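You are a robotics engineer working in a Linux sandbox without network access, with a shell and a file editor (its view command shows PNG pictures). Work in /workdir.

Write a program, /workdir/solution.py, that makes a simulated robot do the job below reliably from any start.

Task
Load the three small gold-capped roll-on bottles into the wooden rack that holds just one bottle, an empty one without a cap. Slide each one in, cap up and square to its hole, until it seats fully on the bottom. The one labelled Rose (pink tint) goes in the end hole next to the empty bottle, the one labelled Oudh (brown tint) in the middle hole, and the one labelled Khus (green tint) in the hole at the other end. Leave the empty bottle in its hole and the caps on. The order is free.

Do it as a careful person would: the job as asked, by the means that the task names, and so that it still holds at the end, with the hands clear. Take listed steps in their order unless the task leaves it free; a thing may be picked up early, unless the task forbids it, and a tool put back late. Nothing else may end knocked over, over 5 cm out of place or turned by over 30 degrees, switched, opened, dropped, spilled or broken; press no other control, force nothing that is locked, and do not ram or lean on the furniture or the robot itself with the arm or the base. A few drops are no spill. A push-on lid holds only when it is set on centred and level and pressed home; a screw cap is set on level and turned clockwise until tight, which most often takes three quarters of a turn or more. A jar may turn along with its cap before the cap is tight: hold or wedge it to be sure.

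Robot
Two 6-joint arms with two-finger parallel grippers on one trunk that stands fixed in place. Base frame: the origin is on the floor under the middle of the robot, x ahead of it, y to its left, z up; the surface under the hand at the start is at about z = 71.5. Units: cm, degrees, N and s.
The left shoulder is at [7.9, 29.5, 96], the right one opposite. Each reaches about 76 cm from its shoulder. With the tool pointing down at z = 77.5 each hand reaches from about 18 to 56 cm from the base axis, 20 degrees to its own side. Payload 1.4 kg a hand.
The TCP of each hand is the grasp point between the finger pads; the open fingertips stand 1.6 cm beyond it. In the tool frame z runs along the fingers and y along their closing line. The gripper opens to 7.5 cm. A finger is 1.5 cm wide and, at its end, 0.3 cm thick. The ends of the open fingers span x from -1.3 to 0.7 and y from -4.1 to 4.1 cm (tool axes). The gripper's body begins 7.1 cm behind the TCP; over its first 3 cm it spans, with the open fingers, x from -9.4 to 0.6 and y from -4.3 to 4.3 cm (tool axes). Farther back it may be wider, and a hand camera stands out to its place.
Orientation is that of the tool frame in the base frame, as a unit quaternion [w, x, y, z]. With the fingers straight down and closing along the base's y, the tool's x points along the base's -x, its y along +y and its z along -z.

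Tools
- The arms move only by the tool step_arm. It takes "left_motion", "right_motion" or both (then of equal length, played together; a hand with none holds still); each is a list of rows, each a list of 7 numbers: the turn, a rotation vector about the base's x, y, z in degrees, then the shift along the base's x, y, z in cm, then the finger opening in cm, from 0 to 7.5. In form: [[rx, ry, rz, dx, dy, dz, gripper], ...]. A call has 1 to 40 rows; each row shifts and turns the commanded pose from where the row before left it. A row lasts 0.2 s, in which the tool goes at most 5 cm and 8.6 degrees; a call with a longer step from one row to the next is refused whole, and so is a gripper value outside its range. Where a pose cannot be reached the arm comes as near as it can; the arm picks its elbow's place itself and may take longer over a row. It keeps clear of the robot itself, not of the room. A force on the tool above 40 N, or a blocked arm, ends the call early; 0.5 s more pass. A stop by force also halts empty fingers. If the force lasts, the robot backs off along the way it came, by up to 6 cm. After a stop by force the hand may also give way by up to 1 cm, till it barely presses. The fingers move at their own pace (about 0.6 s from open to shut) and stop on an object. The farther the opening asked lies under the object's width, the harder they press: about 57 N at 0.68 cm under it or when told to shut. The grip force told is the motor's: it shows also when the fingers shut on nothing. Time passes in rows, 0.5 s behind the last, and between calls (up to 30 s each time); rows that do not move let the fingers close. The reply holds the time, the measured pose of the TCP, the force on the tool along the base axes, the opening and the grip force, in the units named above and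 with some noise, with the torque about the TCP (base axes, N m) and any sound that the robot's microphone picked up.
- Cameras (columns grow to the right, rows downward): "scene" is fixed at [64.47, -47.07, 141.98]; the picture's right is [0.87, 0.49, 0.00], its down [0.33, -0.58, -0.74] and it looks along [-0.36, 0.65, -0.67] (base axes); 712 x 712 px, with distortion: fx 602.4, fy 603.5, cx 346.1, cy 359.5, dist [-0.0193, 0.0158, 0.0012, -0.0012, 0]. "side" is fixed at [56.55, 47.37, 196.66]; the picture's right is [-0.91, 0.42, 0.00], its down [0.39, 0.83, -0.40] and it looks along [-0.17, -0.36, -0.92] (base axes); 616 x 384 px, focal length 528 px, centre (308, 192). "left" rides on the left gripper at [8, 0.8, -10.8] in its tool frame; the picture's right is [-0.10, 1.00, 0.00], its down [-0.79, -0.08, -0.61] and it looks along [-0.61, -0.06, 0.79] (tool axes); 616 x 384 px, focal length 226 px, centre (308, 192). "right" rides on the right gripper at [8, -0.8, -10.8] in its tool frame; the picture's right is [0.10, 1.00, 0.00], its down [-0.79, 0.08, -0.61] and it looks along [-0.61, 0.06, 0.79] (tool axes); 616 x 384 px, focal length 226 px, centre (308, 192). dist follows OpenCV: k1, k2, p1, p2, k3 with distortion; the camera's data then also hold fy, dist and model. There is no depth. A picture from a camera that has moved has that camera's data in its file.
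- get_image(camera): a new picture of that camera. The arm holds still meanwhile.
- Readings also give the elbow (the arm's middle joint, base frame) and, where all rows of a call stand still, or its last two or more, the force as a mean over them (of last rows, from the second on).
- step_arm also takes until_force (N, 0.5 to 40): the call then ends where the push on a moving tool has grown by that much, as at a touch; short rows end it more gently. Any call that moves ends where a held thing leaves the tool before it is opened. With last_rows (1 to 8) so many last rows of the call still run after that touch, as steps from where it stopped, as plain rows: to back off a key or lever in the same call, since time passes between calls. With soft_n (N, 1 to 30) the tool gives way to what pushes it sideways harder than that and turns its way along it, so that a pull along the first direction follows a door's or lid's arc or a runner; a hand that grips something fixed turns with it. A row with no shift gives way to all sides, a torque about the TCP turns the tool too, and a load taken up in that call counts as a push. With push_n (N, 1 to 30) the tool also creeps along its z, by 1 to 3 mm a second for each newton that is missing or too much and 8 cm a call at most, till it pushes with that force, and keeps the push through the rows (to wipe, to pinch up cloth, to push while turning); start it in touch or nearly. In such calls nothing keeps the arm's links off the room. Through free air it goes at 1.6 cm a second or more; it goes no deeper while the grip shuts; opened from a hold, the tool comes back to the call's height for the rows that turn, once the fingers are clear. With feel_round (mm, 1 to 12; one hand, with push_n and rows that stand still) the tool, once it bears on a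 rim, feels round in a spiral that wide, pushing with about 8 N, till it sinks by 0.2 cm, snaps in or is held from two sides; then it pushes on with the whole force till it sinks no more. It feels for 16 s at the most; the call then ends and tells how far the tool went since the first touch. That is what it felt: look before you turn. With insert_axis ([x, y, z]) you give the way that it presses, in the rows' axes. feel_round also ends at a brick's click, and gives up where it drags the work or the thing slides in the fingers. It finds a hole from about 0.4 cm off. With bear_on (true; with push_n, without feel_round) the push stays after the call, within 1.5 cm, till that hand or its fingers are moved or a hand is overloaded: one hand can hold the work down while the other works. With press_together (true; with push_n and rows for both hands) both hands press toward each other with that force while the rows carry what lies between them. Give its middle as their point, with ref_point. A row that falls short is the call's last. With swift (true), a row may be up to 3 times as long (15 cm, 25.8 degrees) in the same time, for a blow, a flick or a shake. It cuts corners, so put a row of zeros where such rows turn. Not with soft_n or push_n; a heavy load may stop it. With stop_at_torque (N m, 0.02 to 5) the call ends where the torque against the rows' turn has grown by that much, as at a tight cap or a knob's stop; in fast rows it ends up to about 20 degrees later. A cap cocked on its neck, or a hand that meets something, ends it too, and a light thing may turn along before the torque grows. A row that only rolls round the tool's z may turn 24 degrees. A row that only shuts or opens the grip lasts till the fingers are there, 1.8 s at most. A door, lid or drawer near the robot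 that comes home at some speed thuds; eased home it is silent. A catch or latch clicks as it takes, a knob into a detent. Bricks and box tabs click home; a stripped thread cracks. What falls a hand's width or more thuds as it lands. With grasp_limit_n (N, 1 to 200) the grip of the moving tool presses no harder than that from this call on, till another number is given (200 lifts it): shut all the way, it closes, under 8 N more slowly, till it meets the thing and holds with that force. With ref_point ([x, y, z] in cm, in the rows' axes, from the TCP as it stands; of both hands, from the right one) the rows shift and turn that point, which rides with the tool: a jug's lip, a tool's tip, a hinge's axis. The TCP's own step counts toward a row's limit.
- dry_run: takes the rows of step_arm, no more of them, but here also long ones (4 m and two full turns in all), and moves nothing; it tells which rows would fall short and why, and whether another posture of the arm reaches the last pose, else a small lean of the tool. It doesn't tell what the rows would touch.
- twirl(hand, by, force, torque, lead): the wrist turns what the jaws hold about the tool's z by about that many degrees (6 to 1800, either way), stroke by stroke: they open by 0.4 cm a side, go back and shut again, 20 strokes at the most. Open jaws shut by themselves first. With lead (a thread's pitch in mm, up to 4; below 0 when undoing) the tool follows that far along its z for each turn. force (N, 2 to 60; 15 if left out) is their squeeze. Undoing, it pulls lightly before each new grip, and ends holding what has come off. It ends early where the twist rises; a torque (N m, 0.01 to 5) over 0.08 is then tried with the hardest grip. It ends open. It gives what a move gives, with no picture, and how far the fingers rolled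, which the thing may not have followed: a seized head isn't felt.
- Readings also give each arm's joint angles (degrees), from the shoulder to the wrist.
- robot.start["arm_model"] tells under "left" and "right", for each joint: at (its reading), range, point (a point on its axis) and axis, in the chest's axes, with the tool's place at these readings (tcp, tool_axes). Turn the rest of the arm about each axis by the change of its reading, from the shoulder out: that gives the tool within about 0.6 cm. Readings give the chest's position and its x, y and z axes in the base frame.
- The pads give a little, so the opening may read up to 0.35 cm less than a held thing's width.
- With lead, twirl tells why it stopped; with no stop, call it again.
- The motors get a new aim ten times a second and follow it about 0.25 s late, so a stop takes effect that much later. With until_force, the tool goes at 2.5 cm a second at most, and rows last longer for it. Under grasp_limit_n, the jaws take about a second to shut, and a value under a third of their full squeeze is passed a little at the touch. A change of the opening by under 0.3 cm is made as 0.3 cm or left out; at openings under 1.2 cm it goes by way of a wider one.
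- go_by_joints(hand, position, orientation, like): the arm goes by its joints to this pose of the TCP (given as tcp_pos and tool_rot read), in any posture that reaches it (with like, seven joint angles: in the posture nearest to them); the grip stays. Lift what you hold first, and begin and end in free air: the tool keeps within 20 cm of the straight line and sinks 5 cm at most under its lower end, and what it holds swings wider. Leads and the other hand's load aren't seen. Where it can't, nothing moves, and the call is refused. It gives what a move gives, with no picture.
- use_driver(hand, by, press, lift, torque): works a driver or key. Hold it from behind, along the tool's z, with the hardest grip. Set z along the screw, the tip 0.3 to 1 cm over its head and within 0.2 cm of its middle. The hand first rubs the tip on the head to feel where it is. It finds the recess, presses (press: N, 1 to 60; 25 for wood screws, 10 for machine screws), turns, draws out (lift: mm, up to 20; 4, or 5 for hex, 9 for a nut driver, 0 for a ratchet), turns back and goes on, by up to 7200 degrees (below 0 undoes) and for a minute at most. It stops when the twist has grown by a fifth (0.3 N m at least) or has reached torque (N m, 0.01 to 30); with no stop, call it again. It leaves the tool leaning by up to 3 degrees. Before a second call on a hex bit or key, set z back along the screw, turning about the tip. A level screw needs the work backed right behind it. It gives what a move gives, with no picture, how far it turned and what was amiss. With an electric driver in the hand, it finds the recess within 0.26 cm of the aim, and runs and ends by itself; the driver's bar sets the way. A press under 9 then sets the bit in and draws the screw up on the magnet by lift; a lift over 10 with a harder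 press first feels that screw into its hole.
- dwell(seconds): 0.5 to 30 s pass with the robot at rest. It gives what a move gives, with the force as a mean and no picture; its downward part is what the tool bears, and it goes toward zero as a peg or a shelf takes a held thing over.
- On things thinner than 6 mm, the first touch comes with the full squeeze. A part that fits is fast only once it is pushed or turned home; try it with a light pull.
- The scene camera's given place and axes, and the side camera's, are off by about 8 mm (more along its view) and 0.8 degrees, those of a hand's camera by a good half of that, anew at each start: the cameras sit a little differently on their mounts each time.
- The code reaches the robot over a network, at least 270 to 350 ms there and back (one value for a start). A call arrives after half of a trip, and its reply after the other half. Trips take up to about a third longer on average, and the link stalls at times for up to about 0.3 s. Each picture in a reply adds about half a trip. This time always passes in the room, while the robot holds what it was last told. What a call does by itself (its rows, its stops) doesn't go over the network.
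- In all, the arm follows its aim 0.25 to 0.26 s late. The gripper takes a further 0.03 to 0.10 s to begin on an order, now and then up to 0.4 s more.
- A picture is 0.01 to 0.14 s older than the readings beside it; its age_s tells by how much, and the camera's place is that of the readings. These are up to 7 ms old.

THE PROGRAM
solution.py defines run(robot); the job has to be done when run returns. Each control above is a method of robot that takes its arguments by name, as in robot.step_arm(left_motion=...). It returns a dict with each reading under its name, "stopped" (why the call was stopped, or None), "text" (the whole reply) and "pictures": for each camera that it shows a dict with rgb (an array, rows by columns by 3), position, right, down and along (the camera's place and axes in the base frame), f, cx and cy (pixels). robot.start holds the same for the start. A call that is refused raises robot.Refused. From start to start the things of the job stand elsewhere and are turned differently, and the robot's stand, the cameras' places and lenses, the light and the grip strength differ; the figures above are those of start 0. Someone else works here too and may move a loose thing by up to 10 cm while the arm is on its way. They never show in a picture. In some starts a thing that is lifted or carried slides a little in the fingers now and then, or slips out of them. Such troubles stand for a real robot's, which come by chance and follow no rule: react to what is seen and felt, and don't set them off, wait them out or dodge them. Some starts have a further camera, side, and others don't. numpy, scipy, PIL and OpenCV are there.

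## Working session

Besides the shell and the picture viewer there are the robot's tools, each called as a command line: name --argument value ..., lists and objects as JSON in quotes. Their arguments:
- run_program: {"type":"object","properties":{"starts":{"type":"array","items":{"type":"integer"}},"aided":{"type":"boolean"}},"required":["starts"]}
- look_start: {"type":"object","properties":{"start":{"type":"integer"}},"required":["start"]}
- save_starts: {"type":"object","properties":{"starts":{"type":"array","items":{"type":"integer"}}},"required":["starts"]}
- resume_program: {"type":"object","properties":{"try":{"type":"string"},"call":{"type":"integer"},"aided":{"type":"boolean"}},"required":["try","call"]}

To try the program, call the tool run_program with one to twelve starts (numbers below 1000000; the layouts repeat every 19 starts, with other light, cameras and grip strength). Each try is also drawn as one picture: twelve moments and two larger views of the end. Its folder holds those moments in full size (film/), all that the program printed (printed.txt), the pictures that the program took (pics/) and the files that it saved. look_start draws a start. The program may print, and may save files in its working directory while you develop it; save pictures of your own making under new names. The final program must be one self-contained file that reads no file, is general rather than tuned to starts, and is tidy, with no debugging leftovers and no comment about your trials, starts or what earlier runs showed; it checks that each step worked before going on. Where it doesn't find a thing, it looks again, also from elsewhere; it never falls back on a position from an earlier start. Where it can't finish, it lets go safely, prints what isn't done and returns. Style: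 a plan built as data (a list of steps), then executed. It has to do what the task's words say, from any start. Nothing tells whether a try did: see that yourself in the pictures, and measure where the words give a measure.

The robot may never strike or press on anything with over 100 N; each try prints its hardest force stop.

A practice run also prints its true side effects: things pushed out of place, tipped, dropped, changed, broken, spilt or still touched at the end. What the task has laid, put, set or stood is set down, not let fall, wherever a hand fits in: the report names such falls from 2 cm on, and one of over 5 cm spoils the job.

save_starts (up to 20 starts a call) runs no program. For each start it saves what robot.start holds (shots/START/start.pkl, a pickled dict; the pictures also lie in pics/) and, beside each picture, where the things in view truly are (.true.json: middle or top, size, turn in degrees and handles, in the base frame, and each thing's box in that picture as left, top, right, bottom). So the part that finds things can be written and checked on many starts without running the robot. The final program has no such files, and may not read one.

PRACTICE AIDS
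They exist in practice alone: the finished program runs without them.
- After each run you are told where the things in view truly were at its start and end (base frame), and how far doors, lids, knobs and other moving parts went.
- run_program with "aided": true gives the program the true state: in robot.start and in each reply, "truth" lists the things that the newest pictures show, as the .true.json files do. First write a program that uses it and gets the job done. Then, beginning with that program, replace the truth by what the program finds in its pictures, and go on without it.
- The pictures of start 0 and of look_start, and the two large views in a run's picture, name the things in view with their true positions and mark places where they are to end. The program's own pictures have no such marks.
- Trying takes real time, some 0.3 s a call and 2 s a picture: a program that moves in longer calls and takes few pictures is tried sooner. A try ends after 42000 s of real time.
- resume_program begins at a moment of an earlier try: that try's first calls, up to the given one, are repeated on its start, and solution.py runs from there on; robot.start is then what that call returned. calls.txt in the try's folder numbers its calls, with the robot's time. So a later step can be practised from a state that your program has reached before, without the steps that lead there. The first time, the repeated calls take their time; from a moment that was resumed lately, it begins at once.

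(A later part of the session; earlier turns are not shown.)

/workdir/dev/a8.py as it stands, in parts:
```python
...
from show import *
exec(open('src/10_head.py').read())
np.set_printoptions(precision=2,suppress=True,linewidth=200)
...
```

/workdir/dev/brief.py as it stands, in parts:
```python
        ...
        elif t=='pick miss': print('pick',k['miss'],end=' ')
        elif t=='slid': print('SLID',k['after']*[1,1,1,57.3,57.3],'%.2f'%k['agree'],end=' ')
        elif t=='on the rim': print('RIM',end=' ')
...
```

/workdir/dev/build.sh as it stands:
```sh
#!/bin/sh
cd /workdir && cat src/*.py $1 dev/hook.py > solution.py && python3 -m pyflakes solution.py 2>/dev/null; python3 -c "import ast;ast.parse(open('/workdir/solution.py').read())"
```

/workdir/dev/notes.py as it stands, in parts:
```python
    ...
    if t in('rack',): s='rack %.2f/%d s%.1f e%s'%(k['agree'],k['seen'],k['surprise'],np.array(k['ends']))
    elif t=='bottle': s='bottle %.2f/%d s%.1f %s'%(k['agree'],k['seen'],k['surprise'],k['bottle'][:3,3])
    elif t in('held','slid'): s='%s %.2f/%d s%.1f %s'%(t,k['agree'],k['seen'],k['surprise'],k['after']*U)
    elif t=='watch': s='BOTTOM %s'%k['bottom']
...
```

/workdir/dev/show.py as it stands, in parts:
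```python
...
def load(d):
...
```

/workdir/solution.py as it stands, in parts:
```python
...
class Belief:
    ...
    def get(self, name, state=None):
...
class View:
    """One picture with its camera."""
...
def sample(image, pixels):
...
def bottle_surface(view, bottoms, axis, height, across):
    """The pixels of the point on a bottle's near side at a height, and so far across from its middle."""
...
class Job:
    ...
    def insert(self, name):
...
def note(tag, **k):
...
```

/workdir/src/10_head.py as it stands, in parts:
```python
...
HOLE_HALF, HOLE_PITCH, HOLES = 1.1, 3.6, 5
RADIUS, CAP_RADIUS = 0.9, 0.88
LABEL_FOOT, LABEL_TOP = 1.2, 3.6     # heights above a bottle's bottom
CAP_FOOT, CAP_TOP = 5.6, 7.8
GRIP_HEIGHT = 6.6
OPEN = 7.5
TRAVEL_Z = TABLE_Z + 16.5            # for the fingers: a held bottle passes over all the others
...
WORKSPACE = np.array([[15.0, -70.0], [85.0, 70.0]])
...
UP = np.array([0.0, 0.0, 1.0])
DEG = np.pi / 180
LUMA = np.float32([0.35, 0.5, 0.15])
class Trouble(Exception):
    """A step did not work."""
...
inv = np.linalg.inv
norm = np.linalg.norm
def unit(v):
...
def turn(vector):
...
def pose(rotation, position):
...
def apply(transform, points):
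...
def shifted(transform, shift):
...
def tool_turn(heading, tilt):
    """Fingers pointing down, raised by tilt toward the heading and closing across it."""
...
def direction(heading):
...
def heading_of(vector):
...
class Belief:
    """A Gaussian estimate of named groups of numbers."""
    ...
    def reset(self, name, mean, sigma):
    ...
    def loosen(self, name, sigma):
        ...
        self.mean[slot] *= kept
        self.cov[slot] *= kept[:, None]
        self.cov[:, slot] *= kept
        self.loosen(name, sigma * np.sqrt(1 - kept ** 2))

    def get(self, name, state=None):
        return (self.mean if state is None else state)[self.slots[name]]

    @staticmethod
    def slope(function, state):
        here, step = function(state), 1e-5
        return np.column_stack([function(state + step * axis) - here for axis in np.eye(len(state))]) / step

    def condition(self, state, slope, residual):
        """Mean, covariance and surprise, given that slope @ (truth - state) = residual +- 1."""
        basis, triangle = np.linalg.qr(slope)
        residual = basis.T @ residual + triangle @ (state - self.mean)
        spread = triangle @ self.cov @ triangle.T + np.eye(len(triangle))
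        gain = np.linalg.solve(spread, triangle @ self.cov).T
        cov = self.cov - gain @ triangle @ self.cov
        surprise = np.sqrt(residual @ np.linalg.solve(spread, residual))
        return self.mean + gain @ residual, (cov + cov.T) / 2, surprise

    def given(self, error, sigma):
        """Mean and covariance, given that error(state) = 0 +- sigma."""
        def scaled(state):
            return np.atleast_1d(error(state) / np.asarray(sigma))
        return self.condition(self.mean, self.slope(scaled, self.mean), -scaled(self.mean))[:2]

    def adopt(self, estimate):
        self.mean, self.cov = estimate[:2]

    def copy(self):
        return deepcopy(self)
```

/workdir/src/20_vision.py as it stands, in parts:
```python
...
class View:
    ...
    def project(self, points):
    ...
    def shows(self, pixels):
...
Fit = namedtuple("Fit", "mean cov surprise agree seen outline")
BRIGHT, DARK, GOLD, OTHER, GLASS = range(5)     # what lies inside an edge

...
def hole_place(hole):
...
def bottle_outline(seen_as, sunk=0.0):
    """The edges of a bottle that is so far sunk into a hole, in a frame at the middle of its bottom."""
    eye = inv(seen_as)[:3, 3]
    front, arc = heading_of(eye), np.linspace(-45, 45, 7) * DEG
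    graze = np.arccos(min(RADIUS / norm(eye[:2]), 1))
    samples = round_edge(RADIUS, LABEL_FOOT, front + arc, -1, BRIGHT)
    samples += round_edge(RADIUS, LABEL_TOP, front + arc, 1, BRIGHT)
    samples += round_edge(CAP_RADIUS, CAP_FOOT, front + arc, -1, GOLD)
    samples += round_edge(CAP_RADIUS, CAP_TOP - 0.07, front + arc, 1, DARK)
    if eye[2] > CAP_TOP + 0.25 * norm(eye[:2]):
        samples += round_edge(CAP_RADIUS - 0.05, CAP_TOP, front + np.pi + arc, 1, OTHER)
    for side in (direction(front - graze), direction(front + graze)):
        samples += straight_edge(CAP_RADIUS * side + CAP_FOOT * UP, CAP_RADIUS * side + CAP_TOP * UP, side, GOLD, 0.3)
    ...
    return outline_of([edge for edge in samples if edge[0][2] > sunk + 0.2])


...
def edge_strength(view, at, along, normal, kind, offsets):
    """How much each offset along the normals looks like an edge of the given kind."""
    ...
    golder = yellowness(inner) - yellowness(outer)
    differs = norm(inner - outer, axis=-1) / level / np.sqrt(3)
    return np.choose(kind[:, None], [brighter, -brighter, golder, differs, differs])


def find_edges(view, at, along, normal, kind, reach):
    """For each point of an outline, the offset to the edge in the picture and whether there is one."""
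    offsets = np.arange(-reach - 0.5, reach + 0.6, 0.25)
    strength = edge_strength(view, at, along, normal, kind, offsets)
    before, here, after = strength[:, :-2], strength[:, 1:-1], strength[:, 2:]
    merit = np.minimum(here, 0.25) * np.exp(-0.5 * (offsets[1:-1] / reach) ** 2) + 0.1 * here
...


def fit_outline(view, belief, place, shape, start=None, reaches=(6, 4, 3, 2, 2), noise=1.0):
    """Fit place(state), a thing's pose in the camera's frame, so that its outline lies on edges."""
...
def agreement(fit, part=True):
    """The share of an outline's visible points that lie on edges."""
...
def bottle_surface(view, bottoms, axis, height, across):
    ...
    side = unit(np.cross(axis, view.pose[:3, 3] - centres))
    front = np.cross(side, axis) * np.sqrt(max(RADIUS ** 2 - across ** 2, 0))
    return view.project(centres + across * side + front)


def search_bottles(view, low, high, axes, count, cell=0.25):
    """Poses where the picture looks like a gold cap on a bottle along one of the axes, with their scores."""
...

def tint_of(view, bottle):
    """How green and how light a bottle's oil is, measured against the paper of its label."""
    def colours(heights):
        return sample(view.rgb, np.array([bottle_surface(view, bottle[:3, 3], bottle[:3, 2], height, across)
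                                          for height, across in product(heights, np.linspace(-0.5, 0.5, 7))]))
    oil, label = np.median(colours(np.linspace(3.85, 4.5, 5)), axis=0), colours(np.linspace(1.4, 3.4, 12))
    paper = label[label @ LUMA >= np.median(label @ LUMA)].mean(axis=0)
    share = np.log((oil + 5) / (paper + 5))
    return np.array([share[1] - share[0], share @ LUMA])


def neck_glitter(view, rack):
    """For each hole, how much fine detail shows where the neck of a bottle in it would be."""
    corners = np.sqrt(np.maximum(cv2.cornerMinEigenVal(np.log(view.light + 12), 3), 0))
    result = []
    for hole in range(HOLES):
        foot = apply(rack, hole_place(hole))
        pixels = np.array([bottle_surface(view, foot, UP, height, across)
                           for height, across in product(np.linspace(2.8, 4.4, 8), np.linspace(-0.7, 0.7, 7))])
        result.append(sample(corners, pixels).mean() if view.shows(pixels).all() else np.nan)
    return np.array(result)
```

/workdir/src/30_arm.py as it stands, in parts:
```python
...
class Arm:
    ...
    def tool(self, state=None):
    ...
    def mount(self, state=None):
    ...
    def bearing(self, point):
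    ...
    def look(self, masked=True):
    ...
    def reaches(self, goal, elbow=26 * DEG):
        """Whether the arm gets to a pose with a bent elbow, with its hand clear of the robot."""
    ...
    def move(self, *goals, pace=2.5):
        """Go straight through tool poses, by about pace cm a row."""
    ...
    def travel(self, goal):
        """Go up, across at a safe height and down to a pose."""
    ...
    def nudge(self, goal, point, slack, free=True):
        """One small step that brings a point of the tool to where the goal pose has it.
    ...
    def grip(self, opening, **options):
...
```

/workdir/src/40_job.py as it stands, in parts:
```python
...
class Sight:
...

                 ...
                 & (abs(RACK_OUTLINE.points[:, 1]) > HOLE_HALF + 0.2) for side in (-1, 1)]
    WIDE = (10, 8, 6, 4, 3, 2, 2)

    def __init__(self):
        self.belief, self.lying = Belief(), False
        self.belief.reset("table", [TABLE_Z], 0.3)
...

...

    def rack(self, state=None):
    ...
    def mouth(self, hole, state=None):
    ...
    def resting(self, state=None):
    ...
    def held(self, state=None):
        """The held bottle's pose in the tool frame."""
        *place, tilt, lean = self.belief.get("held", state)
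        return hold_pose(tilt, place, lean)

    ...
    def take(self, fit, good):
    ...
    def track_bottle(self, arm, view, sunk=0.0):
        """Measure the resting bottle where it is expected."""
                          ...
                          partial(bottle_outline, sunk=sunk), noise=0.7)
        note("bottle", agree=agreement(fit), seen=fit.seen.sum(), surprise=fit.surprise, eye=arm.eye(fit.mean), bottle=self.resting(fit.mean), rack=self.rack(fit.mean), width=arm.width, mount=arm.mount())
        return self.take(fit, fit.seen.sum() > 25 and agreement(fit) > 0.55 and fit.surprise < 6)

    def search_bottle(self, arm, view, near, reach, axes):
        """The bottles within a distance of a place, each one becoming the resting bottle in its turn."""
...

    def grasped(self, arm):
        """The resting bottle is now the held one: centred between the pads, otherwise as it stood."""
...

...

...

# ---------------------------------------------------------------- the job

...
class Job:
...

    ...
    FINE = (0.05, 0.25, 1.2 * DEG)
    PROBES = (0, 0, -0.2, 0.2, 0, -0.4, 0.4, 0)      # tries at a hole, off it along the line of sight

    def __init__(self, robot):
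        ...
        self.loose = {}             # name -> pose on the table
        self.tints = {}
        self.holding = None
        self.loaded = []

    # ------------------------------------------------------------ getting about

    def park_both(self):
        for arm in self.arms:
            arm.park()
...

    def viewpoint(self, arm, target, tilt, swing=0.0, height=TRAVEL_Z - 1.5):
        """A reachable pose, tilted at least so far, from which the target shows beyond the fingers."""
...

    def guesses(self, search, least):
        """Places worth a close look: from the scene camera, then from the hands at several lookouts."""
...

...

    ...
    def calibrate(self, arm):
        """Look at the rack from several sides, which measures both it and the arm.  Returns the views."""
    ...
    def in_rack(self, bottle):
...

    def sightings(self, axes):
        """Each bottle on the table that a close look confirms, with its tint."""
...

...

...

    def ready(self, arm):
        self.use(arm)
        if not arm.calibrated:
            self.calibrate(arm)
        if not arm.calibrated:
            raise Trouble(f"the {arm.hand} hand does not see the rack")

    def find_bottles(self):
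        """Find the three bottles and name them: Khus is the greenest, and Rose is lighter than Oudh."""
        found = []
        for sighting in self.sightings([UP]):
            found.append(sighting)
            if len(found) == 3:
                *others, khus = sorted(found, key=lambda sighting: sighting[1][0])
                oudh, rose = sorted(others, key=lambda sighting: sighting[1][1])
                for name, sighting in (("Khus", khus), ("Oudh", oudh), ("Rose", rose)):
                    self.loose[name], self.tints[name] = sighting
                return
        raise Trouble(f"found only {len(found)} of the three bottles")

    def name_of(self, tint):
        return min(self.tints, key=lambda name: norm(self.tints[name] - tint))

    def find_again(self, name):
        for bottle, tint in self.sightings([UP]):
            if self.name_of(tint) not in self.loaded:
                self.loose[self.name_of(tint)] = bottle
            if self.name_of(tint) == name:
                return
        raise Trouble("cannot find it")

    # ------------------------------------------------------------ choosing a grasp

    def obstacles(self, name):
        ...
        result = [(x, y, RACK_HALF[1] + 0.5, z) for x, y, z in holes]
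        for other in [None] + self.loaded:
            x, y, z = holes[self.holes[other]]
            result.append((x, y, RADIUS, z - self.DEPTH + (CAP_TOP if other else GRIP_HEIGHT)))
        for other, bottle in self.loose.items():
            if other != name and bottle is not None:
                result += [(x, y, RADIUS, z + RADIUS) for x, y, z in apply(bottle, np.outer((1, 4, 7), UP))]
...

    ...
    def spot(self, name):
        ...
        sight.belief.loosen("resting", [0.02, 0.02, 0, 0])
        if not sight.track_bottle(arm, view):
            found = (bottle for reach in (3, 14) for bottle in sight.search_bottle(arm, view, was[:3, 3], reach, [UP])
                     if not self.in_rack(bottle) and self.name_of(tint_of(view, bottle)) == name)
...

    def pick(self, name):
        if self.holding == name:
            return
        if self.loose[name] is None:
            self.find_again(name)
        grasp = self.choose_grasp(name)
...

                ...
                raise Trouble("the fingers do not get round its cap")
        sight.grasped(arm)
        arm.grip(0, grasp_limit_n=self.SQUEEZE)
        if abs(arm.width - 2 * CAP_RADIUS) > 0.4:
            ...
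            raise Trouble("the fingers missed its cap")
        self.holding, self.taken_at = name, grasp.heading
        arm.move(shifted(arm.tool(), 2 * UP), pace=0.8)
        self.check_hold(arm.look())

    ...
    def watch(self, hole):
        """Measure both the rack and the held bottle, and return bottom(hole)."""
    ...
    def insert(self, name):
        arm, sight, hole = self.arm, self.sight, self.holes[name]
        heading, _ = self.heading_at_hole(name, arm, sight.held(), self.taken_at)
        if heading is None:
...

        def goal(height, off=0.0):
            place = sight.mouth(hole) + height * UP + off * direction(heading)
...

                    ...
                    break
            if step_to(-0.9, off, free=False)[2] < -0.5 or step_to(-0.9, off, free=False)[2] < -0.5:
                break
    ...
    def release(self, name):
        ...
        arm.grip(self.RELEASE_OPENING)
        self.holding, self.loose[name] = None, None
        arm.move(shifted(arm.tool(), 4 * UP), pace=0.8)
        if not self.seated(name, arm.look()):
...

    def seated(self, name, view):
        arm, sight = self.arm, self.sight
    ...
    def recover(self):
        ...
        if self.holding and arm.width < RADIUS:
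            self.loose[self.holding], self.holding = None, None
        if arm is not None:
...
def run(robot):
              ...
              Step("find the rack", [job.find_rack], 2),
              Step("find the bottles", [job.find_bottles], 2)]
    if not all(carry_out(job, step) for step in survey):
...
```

View /workdir/dev/z.png

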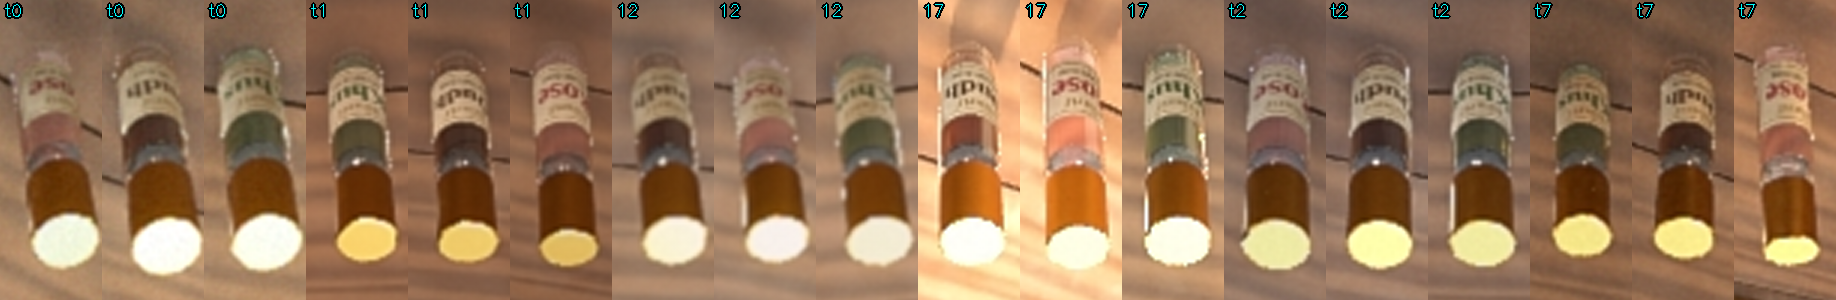

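```bash
cd /workdir && cat > dev/a20.py <<'E'
import sys,glob; sys.path.insert(0,'dev')
from show import *
import solution as S
from itertools import product
np.set_printoptions(precision=2,suppress=True,linewidth=200)
def tint(view,bottle):
    def colour(acr):
        return np.median(S.sample(view.rgb,np.array([S.bottle_surface(view,bottle[:3,3],bottle[:3,2],h,a) for h,a in product(np.linspace(3.85,4.4,5),acr)])),axis=0)
    oil=colour(np.linspace(-.5,.5,7)); tb=colour(np.r_[np.linspace(1.2,2.2,6),-np.linspace(1.2,2.2,6)])
    s=np.log((oil+5)/(tb+5)); return np.array([s[1]-s[0],s[2]-s[1],s@S.LUMA])
for d in sorted(glob.glob('runs/00[67]*')):
    L,N=load(d); print(d); R={}
    for i,t,k in N:
        if t=='tint':
            kk=[q for j,u,q in N if j==i and u=='bottle'][-1]
            v=S.View(list(L[i][2]['pictures'].values())[0]); v.pose=kk['eye']
            R.setdefault(k.get('name','s'),[]).append(tint(v,kk['bottle']))
    print('  survey',*R['s'])
    for n in('Khus','Oudh','Rose'): a=np.array(R[n]); print('  ',n,a.min(0),a.max(0))
E
python3 dev/a20.py
```

```text
runs/006_start0
  survey [-0.17  0.07 -0.26] [-0.17 -0.06 -0.74] [ 0.19 -0.09 -0.61]
   Khus [ 0.17 -0.13 -0.54] [ 0.19 -0.13 -0.51]
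   Oudh [-0.23 -0.04 -0.9 ] [-0.15  0.04 -0.76]
   Rose [-0.19  0.06 -0.22] [-0.17  0.07 -0.18]
runs/007_start1
  survey [ 0.2  -0.09 -0.46] [-0.05  0.01 -0.65] [-0.15  0.08 -0.14]
   Khus [ 0.16 -0.18 -0.44] [ 0.21 -0.13 -0.36]
   Oudh [-0.21 -0.04 -0.76] [-0.11  0.02 -0.68]
   Rose [-0.17  0.03 -0.12] [-0.12  0.09  0.05]
runs/007_start12
  survey [-0.2  -0.12 -0.83] [-0.19  0.04 -0.18] [ 0.18 -0.15 -0.65]
   Khus [ 0.17 -0.15 -0.42] [ 0.18 -0.14 -0.37]
   Oudh [-0.24 -0.04 -0.93] [-0.19  0.02 -0.75]
   Rose [-0.19  0.05 -0.17] [-0.16  0.07 -0.12]
runs/007_start17
  survey [-0.32  0.03 -0.82] [-0.3  -0.01 -0.22] [ 0.18 -0.11 -0.49]
   Khus [ 0.12 -0.16 -0.41] [ 0.21 -0.12 -0.34]
   Oudh [-0.36 -0.07 -0.88] [-0.23  0.03 -0.76]
   Rose [-0.29 -0.01 -0.23] [-0.23  0.05 -0.18]
runs/007_start2
  survey [-0.15  0.07 -0.12] [-0.18  0.   -0.79] [ 0.2  -0.09 -0.61]
   Khus [ 0.19 -0.14 -0.38] [ 0.19 -0.11 -0.31]
   Oudh [-0.17 -0.03 -0.83] [-0.12  0.05 -0.65]
   Rose [-0.14  0.07 -0.09] [-0.12  0.09 -0.03]
runs/007_start7
  survey [ 0.2  -0.12 -0.47] [-0.11 -0.   -0.79] [-0.17  0.1  -0.25]
   Khus [ 0.18 -0.14 -0.51] [ 0.21 -0.1  -0.49]
   Oudh [-0.24 -0.02 -0.82] [-0.16 -0.01 -0.77]
   Rose [-0.17  0.02 -0.17] [-0.16  0.04  0.06]
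```

```bash
cd /workdir && cp -r src old/src2 && python3 - <<'E'
import re
def sub(f,a,b):
    s=open(f).read(); assert s.count(a)==1,(f,a,s.count(a)); open(f,'w').write(s.replace(a,b))
H,V,A,J='src/10_head.py','src/20_vision.py','src/30_arm.py','src/40_job.py'
sub(H,"CAP_FOOT, CAP_TOP = 5.6, 7.8\nGRIP_HEIGHT = 6.6\n",
"CAP_FOOT, CAP_TOP = 5.55, 7.75\nGRIP_HEIGHT = 6.5\nTINTS = {\"Rose\": (-0.3, -0.15), \"Oudh\": (-0.3, -0.78), \"Khus\": (0.3, -0.47)}    # see tint_of\n")
sub(V,"BRIGHT, DARK, GOLD, OTHER, GLASS = range(5)     # what lies inside an edge","BRIGHT, DARK, GOLD, PAPER, OTHER, GLASS = range(6)      # what lies inside an edge")
sub(V,"LABEL_FOOT, front + arc, -1, BRIGHT","LABEL_FOOT, front + arc, -1, PAPER")
sub(V,"LABEL_TOP, front + arc, 1, BRIGHT","LABEL_TOP, front + arc, 1, PAPER")
sub(V,"CAP_TOP - 0.07","CAP_TOP - 0.05")
sub(V,"""    differs = norm(inner - outer, axis=-1) / level / np.sqrt(3)
    return np.choose(kind[:, None], [brighter, -brighter, golder, differs, differs])""",
"""    paler = (inner - outer).max(axis=-1) / level
    differs = norm(inner - outer, axis=-1) / level / np.sqrt(3)
    return np.choose(kind[:, None], [brighter, -brighter, golder, paler, differs, differs])""")
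sub(V,"""    offsets = np.arange(-reach - 0.5, reach + 0.6, 0.25)
    strength = edge_strength(view, at, along, normal, kind, offsets)""",
"""    offsets = np.arange(-reach - 0.5, reach + 0.6, 0.25)
    inset = 0.7 * (kind == GOLD)[:, None]           # blur washes the colour out of a cap's rim
    strength = edge_strength(view, at - inset * normal, along, normal, kind, offsets)""")
sub(V,"np.sqrt(max(RADIUS ** 2 - across ** 2, 0))\n    return view.project(centres + across * side + front)\n",
'''np.sqrt(np.maximum(RADIUS ** 2 - across ** 2, 0))
    return view.project(centres + across * side + front)


def bottle_patch(view, bottle, heights, acrosses):
    """The pixels of a bottle's near side, by height and across."""
    return bottle_surface(view, bottle[:3, 3], bottle[:3, 2], heights[:, None, None], acrosses[:, None])


def skin_of(view, bottle, heights):
    """A bottle's near side, unrolled."""
    return np.log(sample(view.rgb, bottle_patch(view, bottle, heights, np.linspace(-0.55, 0.55, 13))) + 20)
''')
s=open(V).read()
a=s.index("def tint_of"); 
s=s[:a]+'''def tint_of(view, bottle):
    """How much greener and lighter the table looks through a bottle's oil than beside it."""
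    oil, table = (np.median(sample(view.rgb, bottle_patch(view, bottle, np.linspace(3.85, 4.4, 5), across)), axis=(0, 1))
                  for across in (np.linspace(-0.5, 0.5, 7), np.r_[-2.2:-1.2:6j, 1.2:2.2:6j]))
    share = np.log((oil + 5) / (table + 5))
    return np.array([1.5 * (share[1] - share[0]), share @ LUMA])


def name_of(view, bottle):
    tint = tint_of(view, bottle)
    note("tint", tint=tint, at=bottle[:3, 3])
    return min(TINTS, key=lambda name: norm(tint - TINTS[name]))


def neck_glitter(view, rack):
    """For each hole, how much fine detail shows where the neck of a bottle in it would be."""
    corners = np.sqrt(np.maximum(cv2.cornerMinEigenVal(np.log(view.light + 12), 3), 0))
    necks = [bottle_patch(view, shifted(rack, rack[:3, :3] @ hole_place(hole)), np.linspace(2.8, 4.4, 8),
                          np.linspace(-0.7, 0.7, 7)) for hole in range(HOLES)]
    return np.array([sample(corners, neck).mean() if view.shows(neck).all() else np.nan for neck in necks])
'''
open(V,'w').write(s)
E
dev/build.sh
cat > dev/t2.py <<'E'
# offline: coarse skin search on logged held pictures
import sys,glob; sys.path.insert(0,'dev')
from show import *
import solution as S
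from itertools import product
np.set_printoptions(precision=2,suppress=True,linewidth=200)
STEP=0.05
def hp(tilt,grip,lean=0):
    R=S.turn([0,tilt-np.pi,0])@S.turn([lean,0,0]); return S.pose(R,-R@np.array(grip))
for d in sys.argv[1:]:
    L,N=load(d); print('\n==',d); ref=None; prev=None
    for i,t,k in N:
        if t=='bottle':
            v=S.View(list(L[i][2]['pictures'].values())[0]); v.pose=k['eye']; Hh=np.arange(0.9,7.9,STEP)
            ref=S.skin_of(v,k['bottle'],Hh); prev=None
        if t=='held':
            v=S.View(list(L[i][2]['pictures'].values())[0]); v.pose=k['mount']
            if prev is None:
                b=k['before']; R=S.turn([0,b[3]-np.pi,0]); g=-R.T@(b[:3]-6.6*R[:,2]); prev=np.r_[g,b[3]]; print()
            use=Hh>k['sunk']+0.6
            best=(-9,)
            for sh,sw in product((0,-.2,.2,-.4,.4),np.array([0,-3,3,-6,6,-10,10])*S.DEG):
                strip=S.skin_of(v,hp(prev[3]+sw,prev[:3]+[sh,0,0]),np.arange(Hh[use][0]-2.5,7.9+1.0,STEP))
                m=cv2.matchTemplate(strip,ref[use],cv2.TM_CCOEFF_NORMED)[:,0]; j=m.argmax()
                sc=m[j]-0.05*abs(sh)-0.2*abs(sw)
                if sc>best[0]: best=(sc,m[j],2.5-j*STEP,sh,sw/S.DEG)
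                if sh==0 and sw==0: z=m[j]
            print('(%d %.2f/%.2f %.2f %g %g)'%(i,best[1],z,*best[2:]),end=' ')
E
python3 dev/t2.py runs/006_start0 runs/007_start1 runs/007_start17 runs/007_start12
```

```text
== runs/006_start0

(32 0.89/0.89 -0.15 0 0) (34 0.82/0.82 -0.15 0 0) (36 0.87/0.87 -0.15 0 0) (38 0.87/0.87 -0.15 0 0) (40 0.87/0.87 -0.15 0 0) (42 0.87/0.87 -0.15 0 0) (44 0.91/0.91 -0.15 0 0) (46 0.93/0.93 -0.15 0 0) (48 0.93/0.93 -0.15 0 0) 
(61 0.90/0.90 -0.10 0 0) (63 0.88/0.88 -0.10 0 0) (65 0.89/0.89 -0.10 0 0) (67 0.89/0.89 -0.10 0 0) (69 0.89/0.89 -0.10 0 0) (71 0.89/0.89 -0.10 0 0) (73 0.92/0.92 -0.05 0 0) (75 0.93/0.93 -0.05 0 0) (77 0.92/0.92 -0.05 0 0) (79 0.92/0.92 -0.05 0 0) 
(92 0.96/0.96 -0.45 0 0) (94 0.92/0.92 -0.45 0 0) (96 0.94/0.94 -0.45 0 0) (98 0.94/0.94 -0.45 0 0) (100 0.94/0.94 -0.45 0 0) (102 0.96/0.96 -0.45 0 0) (104 0.96/0.96 -0.45 0 0) (106 0.96/0.96 -0.45 0 0) 
== runs/007_start1

(43 0.92/0.92 -0.15 0 0) (45 0.90/0.88 -0.05 -0.2 0) (47 0.90/0.90 -0.15 0 0) (49 0.90/0.90 -0.15 0 0) (51 0.90/0.90 -0.15 0 0) (53 0.92/0.91 -0.05 -0.2 0) (55 0.91/0.90 -0.05 -0.2 0) (57 0.90/0.90 -0.10 0 0) (59 0.91/0.91 -0.15 0 0) 
(76 0.92/0.92 -0.10 0 0) (78 0.92/0.92 -0.10 0 0) (80 0.91/0.91 -0.10 0 0) (82 0.91/0.91 -0.10 0 0) (84 0.91/0.91 -0.10 0 0) (86 0.91/0.91 -0.10 0 0) (88 0.91/0.91 -0.10 0 0) (90 0.91/0.91 -0.10 0 0) (92 0.91/0.91 -0.10 0 0) (94 0.91/0.91 -0.10 0 0) (96 0.89/0.89 -0.05 0 0) (98 0.90/0.90 -0.10 0 0) 
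(115 0.90/0.90 0.20 0 0) (117 0.86/0.86 0.20 0 0) (119 0.86/0.86 0.20 0 0) (121 0.85/0.85 0.20 0 0) (123 0.86/0.86 0.20 0 0) (125 0.86/0.86 0.20 0 0) (127 0.87/0.87 0.20 0 0) (129 0.88/0.88 0.20 0 0) (131 0.89/0.89 0.20 0 0) 
== runs/007_start17

(34 0.82/0.82 -0.30 0 0) (36 0.80/0.80 -0.30 0 0) (38 0.80/0.80 -0.30 0 0) (40 0.80/0.80 -0.30 0 0) (42 0.81/0.81 -0.30 0 0) (44 0.81/0.81 -0.30 0 0) (46 0.81/0.81 -0.30 0 0) (48 0.81/0.81 -0.30 0 0) (50 0.82/0.82 -0.30 0 0) (52 0.85/0.85 -0.30 0 0) (54 0.86/0.86 -0.30 0 0) (56 0.86/0.86 -0.30 0 0) 
(69 0.92/0.89 0.75 -0.2 0) (71 0.88/0.85 0.75 -0.2 0) (73 0.88/0.85 0.75 -0.2 0) (75 0.88/0.85 0.75 -0.2 0) (77 0.88/0.85 0.75 -0.2 0) (79 0.89/0.86 0.75 -0.2 0) (81 0.89/0.86 0.75 -0.2 0) (83 0.88/0.86 0.75 -0.2 0) (85 0.88/0.85 0.75 -0.2 0) (87 0.88/0.86 0.75 -0.2 0) (89 0.88/0.85 0.75 -0.2 0) (91 0.88/0.86 0.75 -0.2 0) (93 0.88/0.85 0.75 -0.2 0) (95 0.87/0.85 0.75 -0.2 0) (97 0.87/0.85 0.75 -0.2 0) (99 0.88/0.86 0.75 -0.2 0) (101 0.89/0.86 0.75 -0.2 0) (103 0.88/0.85 0.75 -0.2 0) (105 0.88/0.85 0.75 -0.2 0) (107 0.87/0.85 0.75 -0.2 0) (109 0.87/0.85 0.75 -0.2 0) (111 0.88/0.85 0.75 -0.2 0) (113 0.89/0.86 0.75 -0.2 0) (115 0.90/0.86 0.90 -0.4 0) (117 0.89/0.85 0.90 -0.4 0) (119 0.89/0.85 0.90 -0.4 0) 
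(136 0.93/0.93 0.10 0 0) (138 0.85/0.85 0.10 0 0) (141 0.85/0.85 0.10 0 0) (144 0.85/0.85 0.10 0 0) (147 0.85/0.85 0.10 0 0) 
== runs/007_start12

(32 0.97/0.97 -0.10 0 0) (34 0.90/0.90 -0.10 0 0) (36 0.95/0.95 -0.10 0 0) (38 0.96/0.96 -0.10 0 0) (40 0.96/0.96 -0.10 0 0) (42 0.96/0.96 -0.10 0 0) (44 0.96/0.96 -0.10 0 0) (46 0.96/0.96 -0.10 0 0) (48 0.96/0.96 -0.10 0 0) (50 0.96/0.96 -0.10 0 0) (52 0.96/0.96 -0.10 0 0) (54 0.96/0.96 -0.10 0 0) (56 0.92/0.92 -0.10 0 0) (58 0.91/0.91 -0.15 0 0) 
(71 0.95/0.92 -0.35 -0.2 0) (73 0.90/0.88 -0.35 -0.2 0) (75 0.92/0.90 -0.35 -0.2 0) (77 0.92/0.90 -0.35 -0.2 0) (79 0.92/0.90 -0.35 -0.2 0) (81 0.92/0.92 -0.45 0 0) (83 0.90/0.90 -0.45 0 0) (85 0.90/0.90 -0.45 0 0) 
(100 0.94/0.94 -0.05 0 0) (102 0.90/0.90 -0.05 0 0) (104 0.93/0.93 -0.05 0 0) (106 0.93/0.93 -0.05 0 0) (108 0.94/0.94 -0.05 0 0) (110 0.93/0.93 -0.05 0 0) (112 0.93/0.93 -0.05 0 0) (114 0.95/0.95 -0.05 0 0) (116 0.96/0.96 -0.05 0 0) (118 0.96/0.96 -0.05 0 0) 
```

```bash
cd /workdir && python3 - <<'E'
def sub(f,a,b):
    s=open(f).read(); assert s.count(a)==1,(f,a,s.count(a)); open(f,'w').write(s.replace(a,b))
def between(f,a,b,new):
    s=open(f).read(); i=s.index(a); j=s.index(b,i); open(f,'w').write(s[:i]+new+s[j:])
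H,V,A,J='src/10_head.py','src/20_vision.py','src/30_arm.py','src/40_job.py'
sub(J,'''    WIDE = (10, 8, 6, 4, 3, 2, 2)
''','''    WIDE = (10, 8, 6, 4, 3, 2, 2)
    SKIN_STEP = 0.05
    SKIN = np.arange(LABEL_FOOT - 0.3, CAP_TOP + 0.15, SKIN_STEP)
''')
sub(J,"self.belief, self.lying = Belief(), False","self.belief, self.lying, self.skin = Belief(), False, None")
sub(J,'''        *place, tilt, lean = self.belief.get("held", state)
        return hold_pose(tilt, place, lean)''','''        *grip, tilt, lean = self.belief.get("held", state)
        return hold_pose(tilt, grip, lean)''')
sub(J,'''note("bottle", agree=agreement(fit),''','''note("bottle", kinds=[agreement(fit, fit.outline.kind == k) for k in range(1, 6)], agree=agreement(fit),''')
sub(J,"fit.seen.sum() > 25 and agreement(fit) > 0.55 and fit.surprise < 6","fit.seen.sum() > 20 and agreement(fit) > 0.55 and fit.surprise < 6")
between(J,"    def grasped(self, arm):","# ---------------------------------------------------------------- the job",'''    def grasped(self, arm, view):
        """The resting bottle is now the held one: centred between the pads, otherwise as it rests."""
        def in_tool(state=None):
            bottle = inv(arm.tool(state)) @ self.resting(state)
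            tilt = np.arctan2(-bottle[0, 2], -bottle[2, 2])
            x, _, z = -bottle[:3, 3] @ hold_pose(tilt)[:3, :3]
            return np.array([x, z, tilt])

        self.belief.loosen("resting", [0.12, 0.12, 0, 0.05])
        self.track_bottle(arm, view)
        self.skin = skin_of(view, view.pose @ inv(arm.eye()) @ self.resting(), self.SKIN)
        x, z, tilt = in_tool()
        self.belief.reset("held", [x, 0, z, tilt, 0], [1, 0.05, 1, 0.2, 0.6 * DEG])
        self.belief.adopt(self.belief.given(lambda state: self.belief.get("held", state)[[0, 2, 3]] - in_tool(state),
                                            [0.04, 0.04, 0.4 * DEG]))

    def match_skin(self, arm, view, sunk):
        """How well the bottle's look at the grasp is found again, and after what slide and swing."""
        *grip, tilt, lean = self.belief.get("held")
        shown = self.SKIN > sunk + 0.6
        heights = np.arange(self.SKIN[shown][0] - 2.5, self.SKIN[-1] + 1.5, self.SKIN_STEP)
        options = []
        for swing in np.array([0, -3, 3, -6, 6, -10, 10, -15, 15]) * DEG:
            strip = skin_of(view, view.pose @ inv(arm.mount()) @ hold_pose(tilt + swing, grip, lean), heights)
            match = cv2.matchTemplate(strip, self.skin[shown], cv2.TM_CCOEFF_NORMED)[:, 0]
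            options.append((match.max() - 0.5 * abs(swing), self.SKIN[shown][0] - heights[match.argmax()], swing))
        return max(options)

    def track_held(self, arm, view, sunk):
        """Measure the bottle in the fingers, where it may have slid or swung.  Tells whether it is there."""
        match, slide, swing = self.match_skin(arm, view, sunk)
        if match < 0.5:
            note("skin lost", match=match)
            return False
        self.belief.loosen("held", [0.01, 0.01, 0.025, 0.1 * DEG, 0.1 * DEG])
        if abs(slide) > 0.15 or swing:
            note("slid", match=match, slide=slide, swing=swing / DEG)
            self.belief.mean[self.belief.slots["held"]] += [0, 0, slide, swing, 0]
            self.belief.loosen("held", [0.08, 0.02, 0.15, 0.5 * DEG + abs(swing) / 3, 0.2 * DEG])
        fit = fit_outline(view, self.belief, lambda state: inv(arm.mount(state)) @ self.held(state),
                          partial(bottle_outline, sunk=sunk + max(slide, 0) * (sunk > 0)), reaches=(2, 2, 2), noise=0.7)
        note("held", match=match, slide=slide, agree=agreement(fit), seen=fit.seen.sum(), surprise=fit.surprise, before=self.belief.get("held"), after=self.belief.get("held", fit.mean), mount=arm.mount(fit.mean), width=arm.width, sunk=sunk)
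        self.take(fit, agreement(fit) > 0.4)
        return True


def hold_pose(tilt, grip=(0, 0, GRIP_HEIGHT), lean=0.0):
    """A bottle in the tool frame, gripped at a point of its own frame and upright when the tool has that tilt."""
    rotation = turn([0, tilt - np.pi, 0]) @ turn([lean, 0, 0])
    return pose(rotation, -rotation @ grip)


''')
sub(J,"PROBES = (0, 0, -0.2, 0.2, 0, -0.4, 0.4, 0)      # tries at a hole, off it along the line of sight",
 "PROBES = (-0.12, -0.2, -0.1, -0.35, 0.1, -0.5, 0.3, -0.1)   # aims short of a hole: pressed on a rim, the hand yields outward")
sub(J,"        self.tints = {}\n","")
between(J,"    def sightings(self, axes):","    # ------------------------------------------------------------ choosing a grasp",'''    def ready(self, arm):
        self.use(arm)
        if not arm.calibrated:
            self.calibrate(arm)
        if not arm.calibrated:
            raise Trouble(f"the {arm.hand} hand does not see the rack")

    def notice(self, view, near, reach, axes):
        """Name each loose bottle that a view shows within a distance of a place, and note where it is."""
        for bottle in self.sight.search_bottle(self.arm, view, near, reach, axes):
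            view.pose = self.arm.eye()
            name = name_of(view, bottle)
            if not self.in_rack(bottle) and name not in self.loaded:
                self.loose[name] = bottle
                yield name

    def find_bottles(self, names, axes):
        """Look closely at each likely place until the named bottles are found."""
        for guess in self.guesses(lambda view: search_bottles(view, *WORKSPACE, axes, 6), 0.25):
            middle = apply(guess, 4 * UP)
            arm = next((arm for arm in sorted(self.arms, key=lambda arm: not arm.calibrated)
                        if self.viewpoint(arm, middle, 24) is not None), None)
            if arm is None or self.in_rack(guess) or any(norm((guess - other)[:3, 3]) < 1.6 for other in self.loose.values()):
                continue
            self.ready(arm)
            arm.travel(self.viewpoint(arm, middle, 24))
            next(self.notice(arm.look(), middle, 7, axes), None)
            if set(names) <= set(self.loose):
                return
        raise Trouble("found no bottle of " + " or ".join(set(names) - set(self.loose)))

''')
sub(J,'''        for other in [None] + self.loaded:
            x, y, z = holes[self.holes[other]]
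            result.append((x, y, RADIUS, z - self.DEPTH + (CAP_TOP if other else GRIP_HEIGHT)))
        for other, bottle in self.loose.items():
            if other != name and bottle is not None:''','''        for other in [None] + self.loaded:
            x, y, z = holes[self.holes[other]]
            result.append((x, y, RADIUS, z - self.DEPTH + (CAP_TOP if other else CAP_TOP - 1.1)))
        for other, bottle in self.loose.items():
            if other != name:''')
between(J,"        if not sight.track_bottle(arm, view):\n            found","    def pick(self",'''        if sight.track_bottle(arm, view):
            self.loose[name] = sight.resting()
        elif not any(name in self.notice(view, was[:3, 3], reach, [UP]) for reach in (3, 14)):
            del self.loose[name]
            raise Trouble("it is not where it was")
        return norm((self.loose[name] - was)[:3, 3])

''')
sub(J,'''        if self.loose[name] is None:
            self.find_again(name)''','''        if name not in self.loose:
            self.find_bottles([name], [UP])''')
sub(J,'''        sight.grasped(arm)
        arm.grip(0''','''        arm.grip(0''')
sub(J,'''        self.holding, self.taken_at = name, grasp.heading
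''','''        sight.grasped(arm, arm.look())
        self.holding, self.taken_from = name, pose(turn(grasp.heading * UP), self.loose.pop(name)[:3, 3])
''')
sub(J,"sight.held(), self.taken_at)","sight.held(), heading_of(self.taken_from[:3, 0]))")
sub(J,"        self.holding = None\n        self.loaded = []","        self.holding = self.taken_from = None\n        self.loaded = []")
between(J,"        def goal(height, off=0.0):","            if step_to(-0.9",'''        outward = direction(arm.bearing(sight.mouth(hole)))

        def goal(height, off=0.0):
            return pose(turn(heading * UP), sight.mouth(hole) + height * UP + off * outward) @ inv(sight.held())

        def step_to(height, off=0.0, free=True):
            arm.nudge(goal(height, off), sight.held()[:3, 3], self.FINE, free)
            if not free:
                sight.belief.loosen("rack", [0.1, 0.1, 0.5 * DEG])
            return self.watch(hole)

        arm.travel(self.backed_off(arm, goal(7.0), sight.mouth(hole), 28 * DEG))
        self.watch(hole)
        arm.move(goal(6.5))
        for off in self.PROBES:
            arm.move(goal(1.8, off), pace=1.0)
            self.watch(hole)
            step_to(1.1, off)
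            for _ in range(6):
                bottom = step_to(0.5, off)
                if norm((bottom - off * outward)[:2]) < 0.13 and bottom[2] < 0.85:
                    break
''')
between(J,"    def viewpoint(self","    def guesses(self",'''    @staticmethod
    def backed_off(arm, goal, target, angle):
        """A tool pose, shifted to and fro until the target shows at an angle from the middle of the picture."""
        eye = goal @ arm.camera
        ahead = unit(goal[:3, :3] @ [-1, 0, 1] * [1, 1, 0])
        distance = (eye[2, 3] - target[2]) * np.tan(np.arccos(-eye[2, 2]) - angle)
        return shifted(goal, ((target - eye[:3, 3]) @ ahead - distance) * ahead)

    def viewpoint(self, arm, target, tilt, swing=0.0, height=TRAVEL_Z - 1.5):
        """A reachable pose, tilted at least so far, from which the target shows beyond the fingers."""
        for tilt in np.arange(tilt, 64, 4) * DEG:
            above = pose(tool_turn(arm.bearing(target) + swing, tilt), np.r_[target[:2], height])
            goal = self.backed_off(arm, above, target, 22.5 * DEG)
            if arm.reaches(goal):
                return goal
        return None

''')
between(J,"        self.holding, self.loose[name] = None, None\n        arm.move","    def seated",'''        self.holding = None
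        arm.move(shifted(arm.tool(), 4 * UP), pace=0.8)
        if not self.seated(name, arm.look()):
            raise Trouble("it does not stand in its hole")
        self.loaded.append(name)

''')
sub(J,"            self.loose[self.holding], self.holding = None, None","            self.holding = None")
sub(J,"[job.find_bottles], 2)]","[partial(job.find_bottles, TINTS, [UP])], 2)]")
E
dev/build.sh; python3 - <<'E'
s=open('/workdir/dev/notes.py').read()
s=s.replace("elif t in('held','slid'): s='%s %.2f/%d s%.1f %s'%(t,k['agree'],k['seen'],k['surprise'],k['after']*U)","elif t=='held': s='held m%.2f sl%.2f %.2f/%d s%.1f %s'%(k['match'],k['slide'],k['agree'],k['seen'],k['surprise'],k['after']*U)")
s=s.replace("s='bottle %.2f/%d s%.1f %s'%(k['agree'],k['seen'],k['surprise'],k['bottle'][:3,3])","s='bottle %.2f/%d %s s%.1f %s'%(k['agree'],k['seen'],np.array(k['kinds']),k['surprise'],k['bottle'][:3,3])")
open('/workdir/dev/notes.py','w').write(s)
s=open('/workdir/dev/brief.py').read()
s=s.replace("print('SLID',k['after']*[1,1,1,57.3,57.3],'%.2f'%k['agree'],end=' ')","print('SLID %d %.2f %g m%.2f'%(i,k['slide'],k['swing'],k['match']),end=' ')")
open('/workdir/dev/brief.py','w').write(s)
E
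```

```text
(no output)
```

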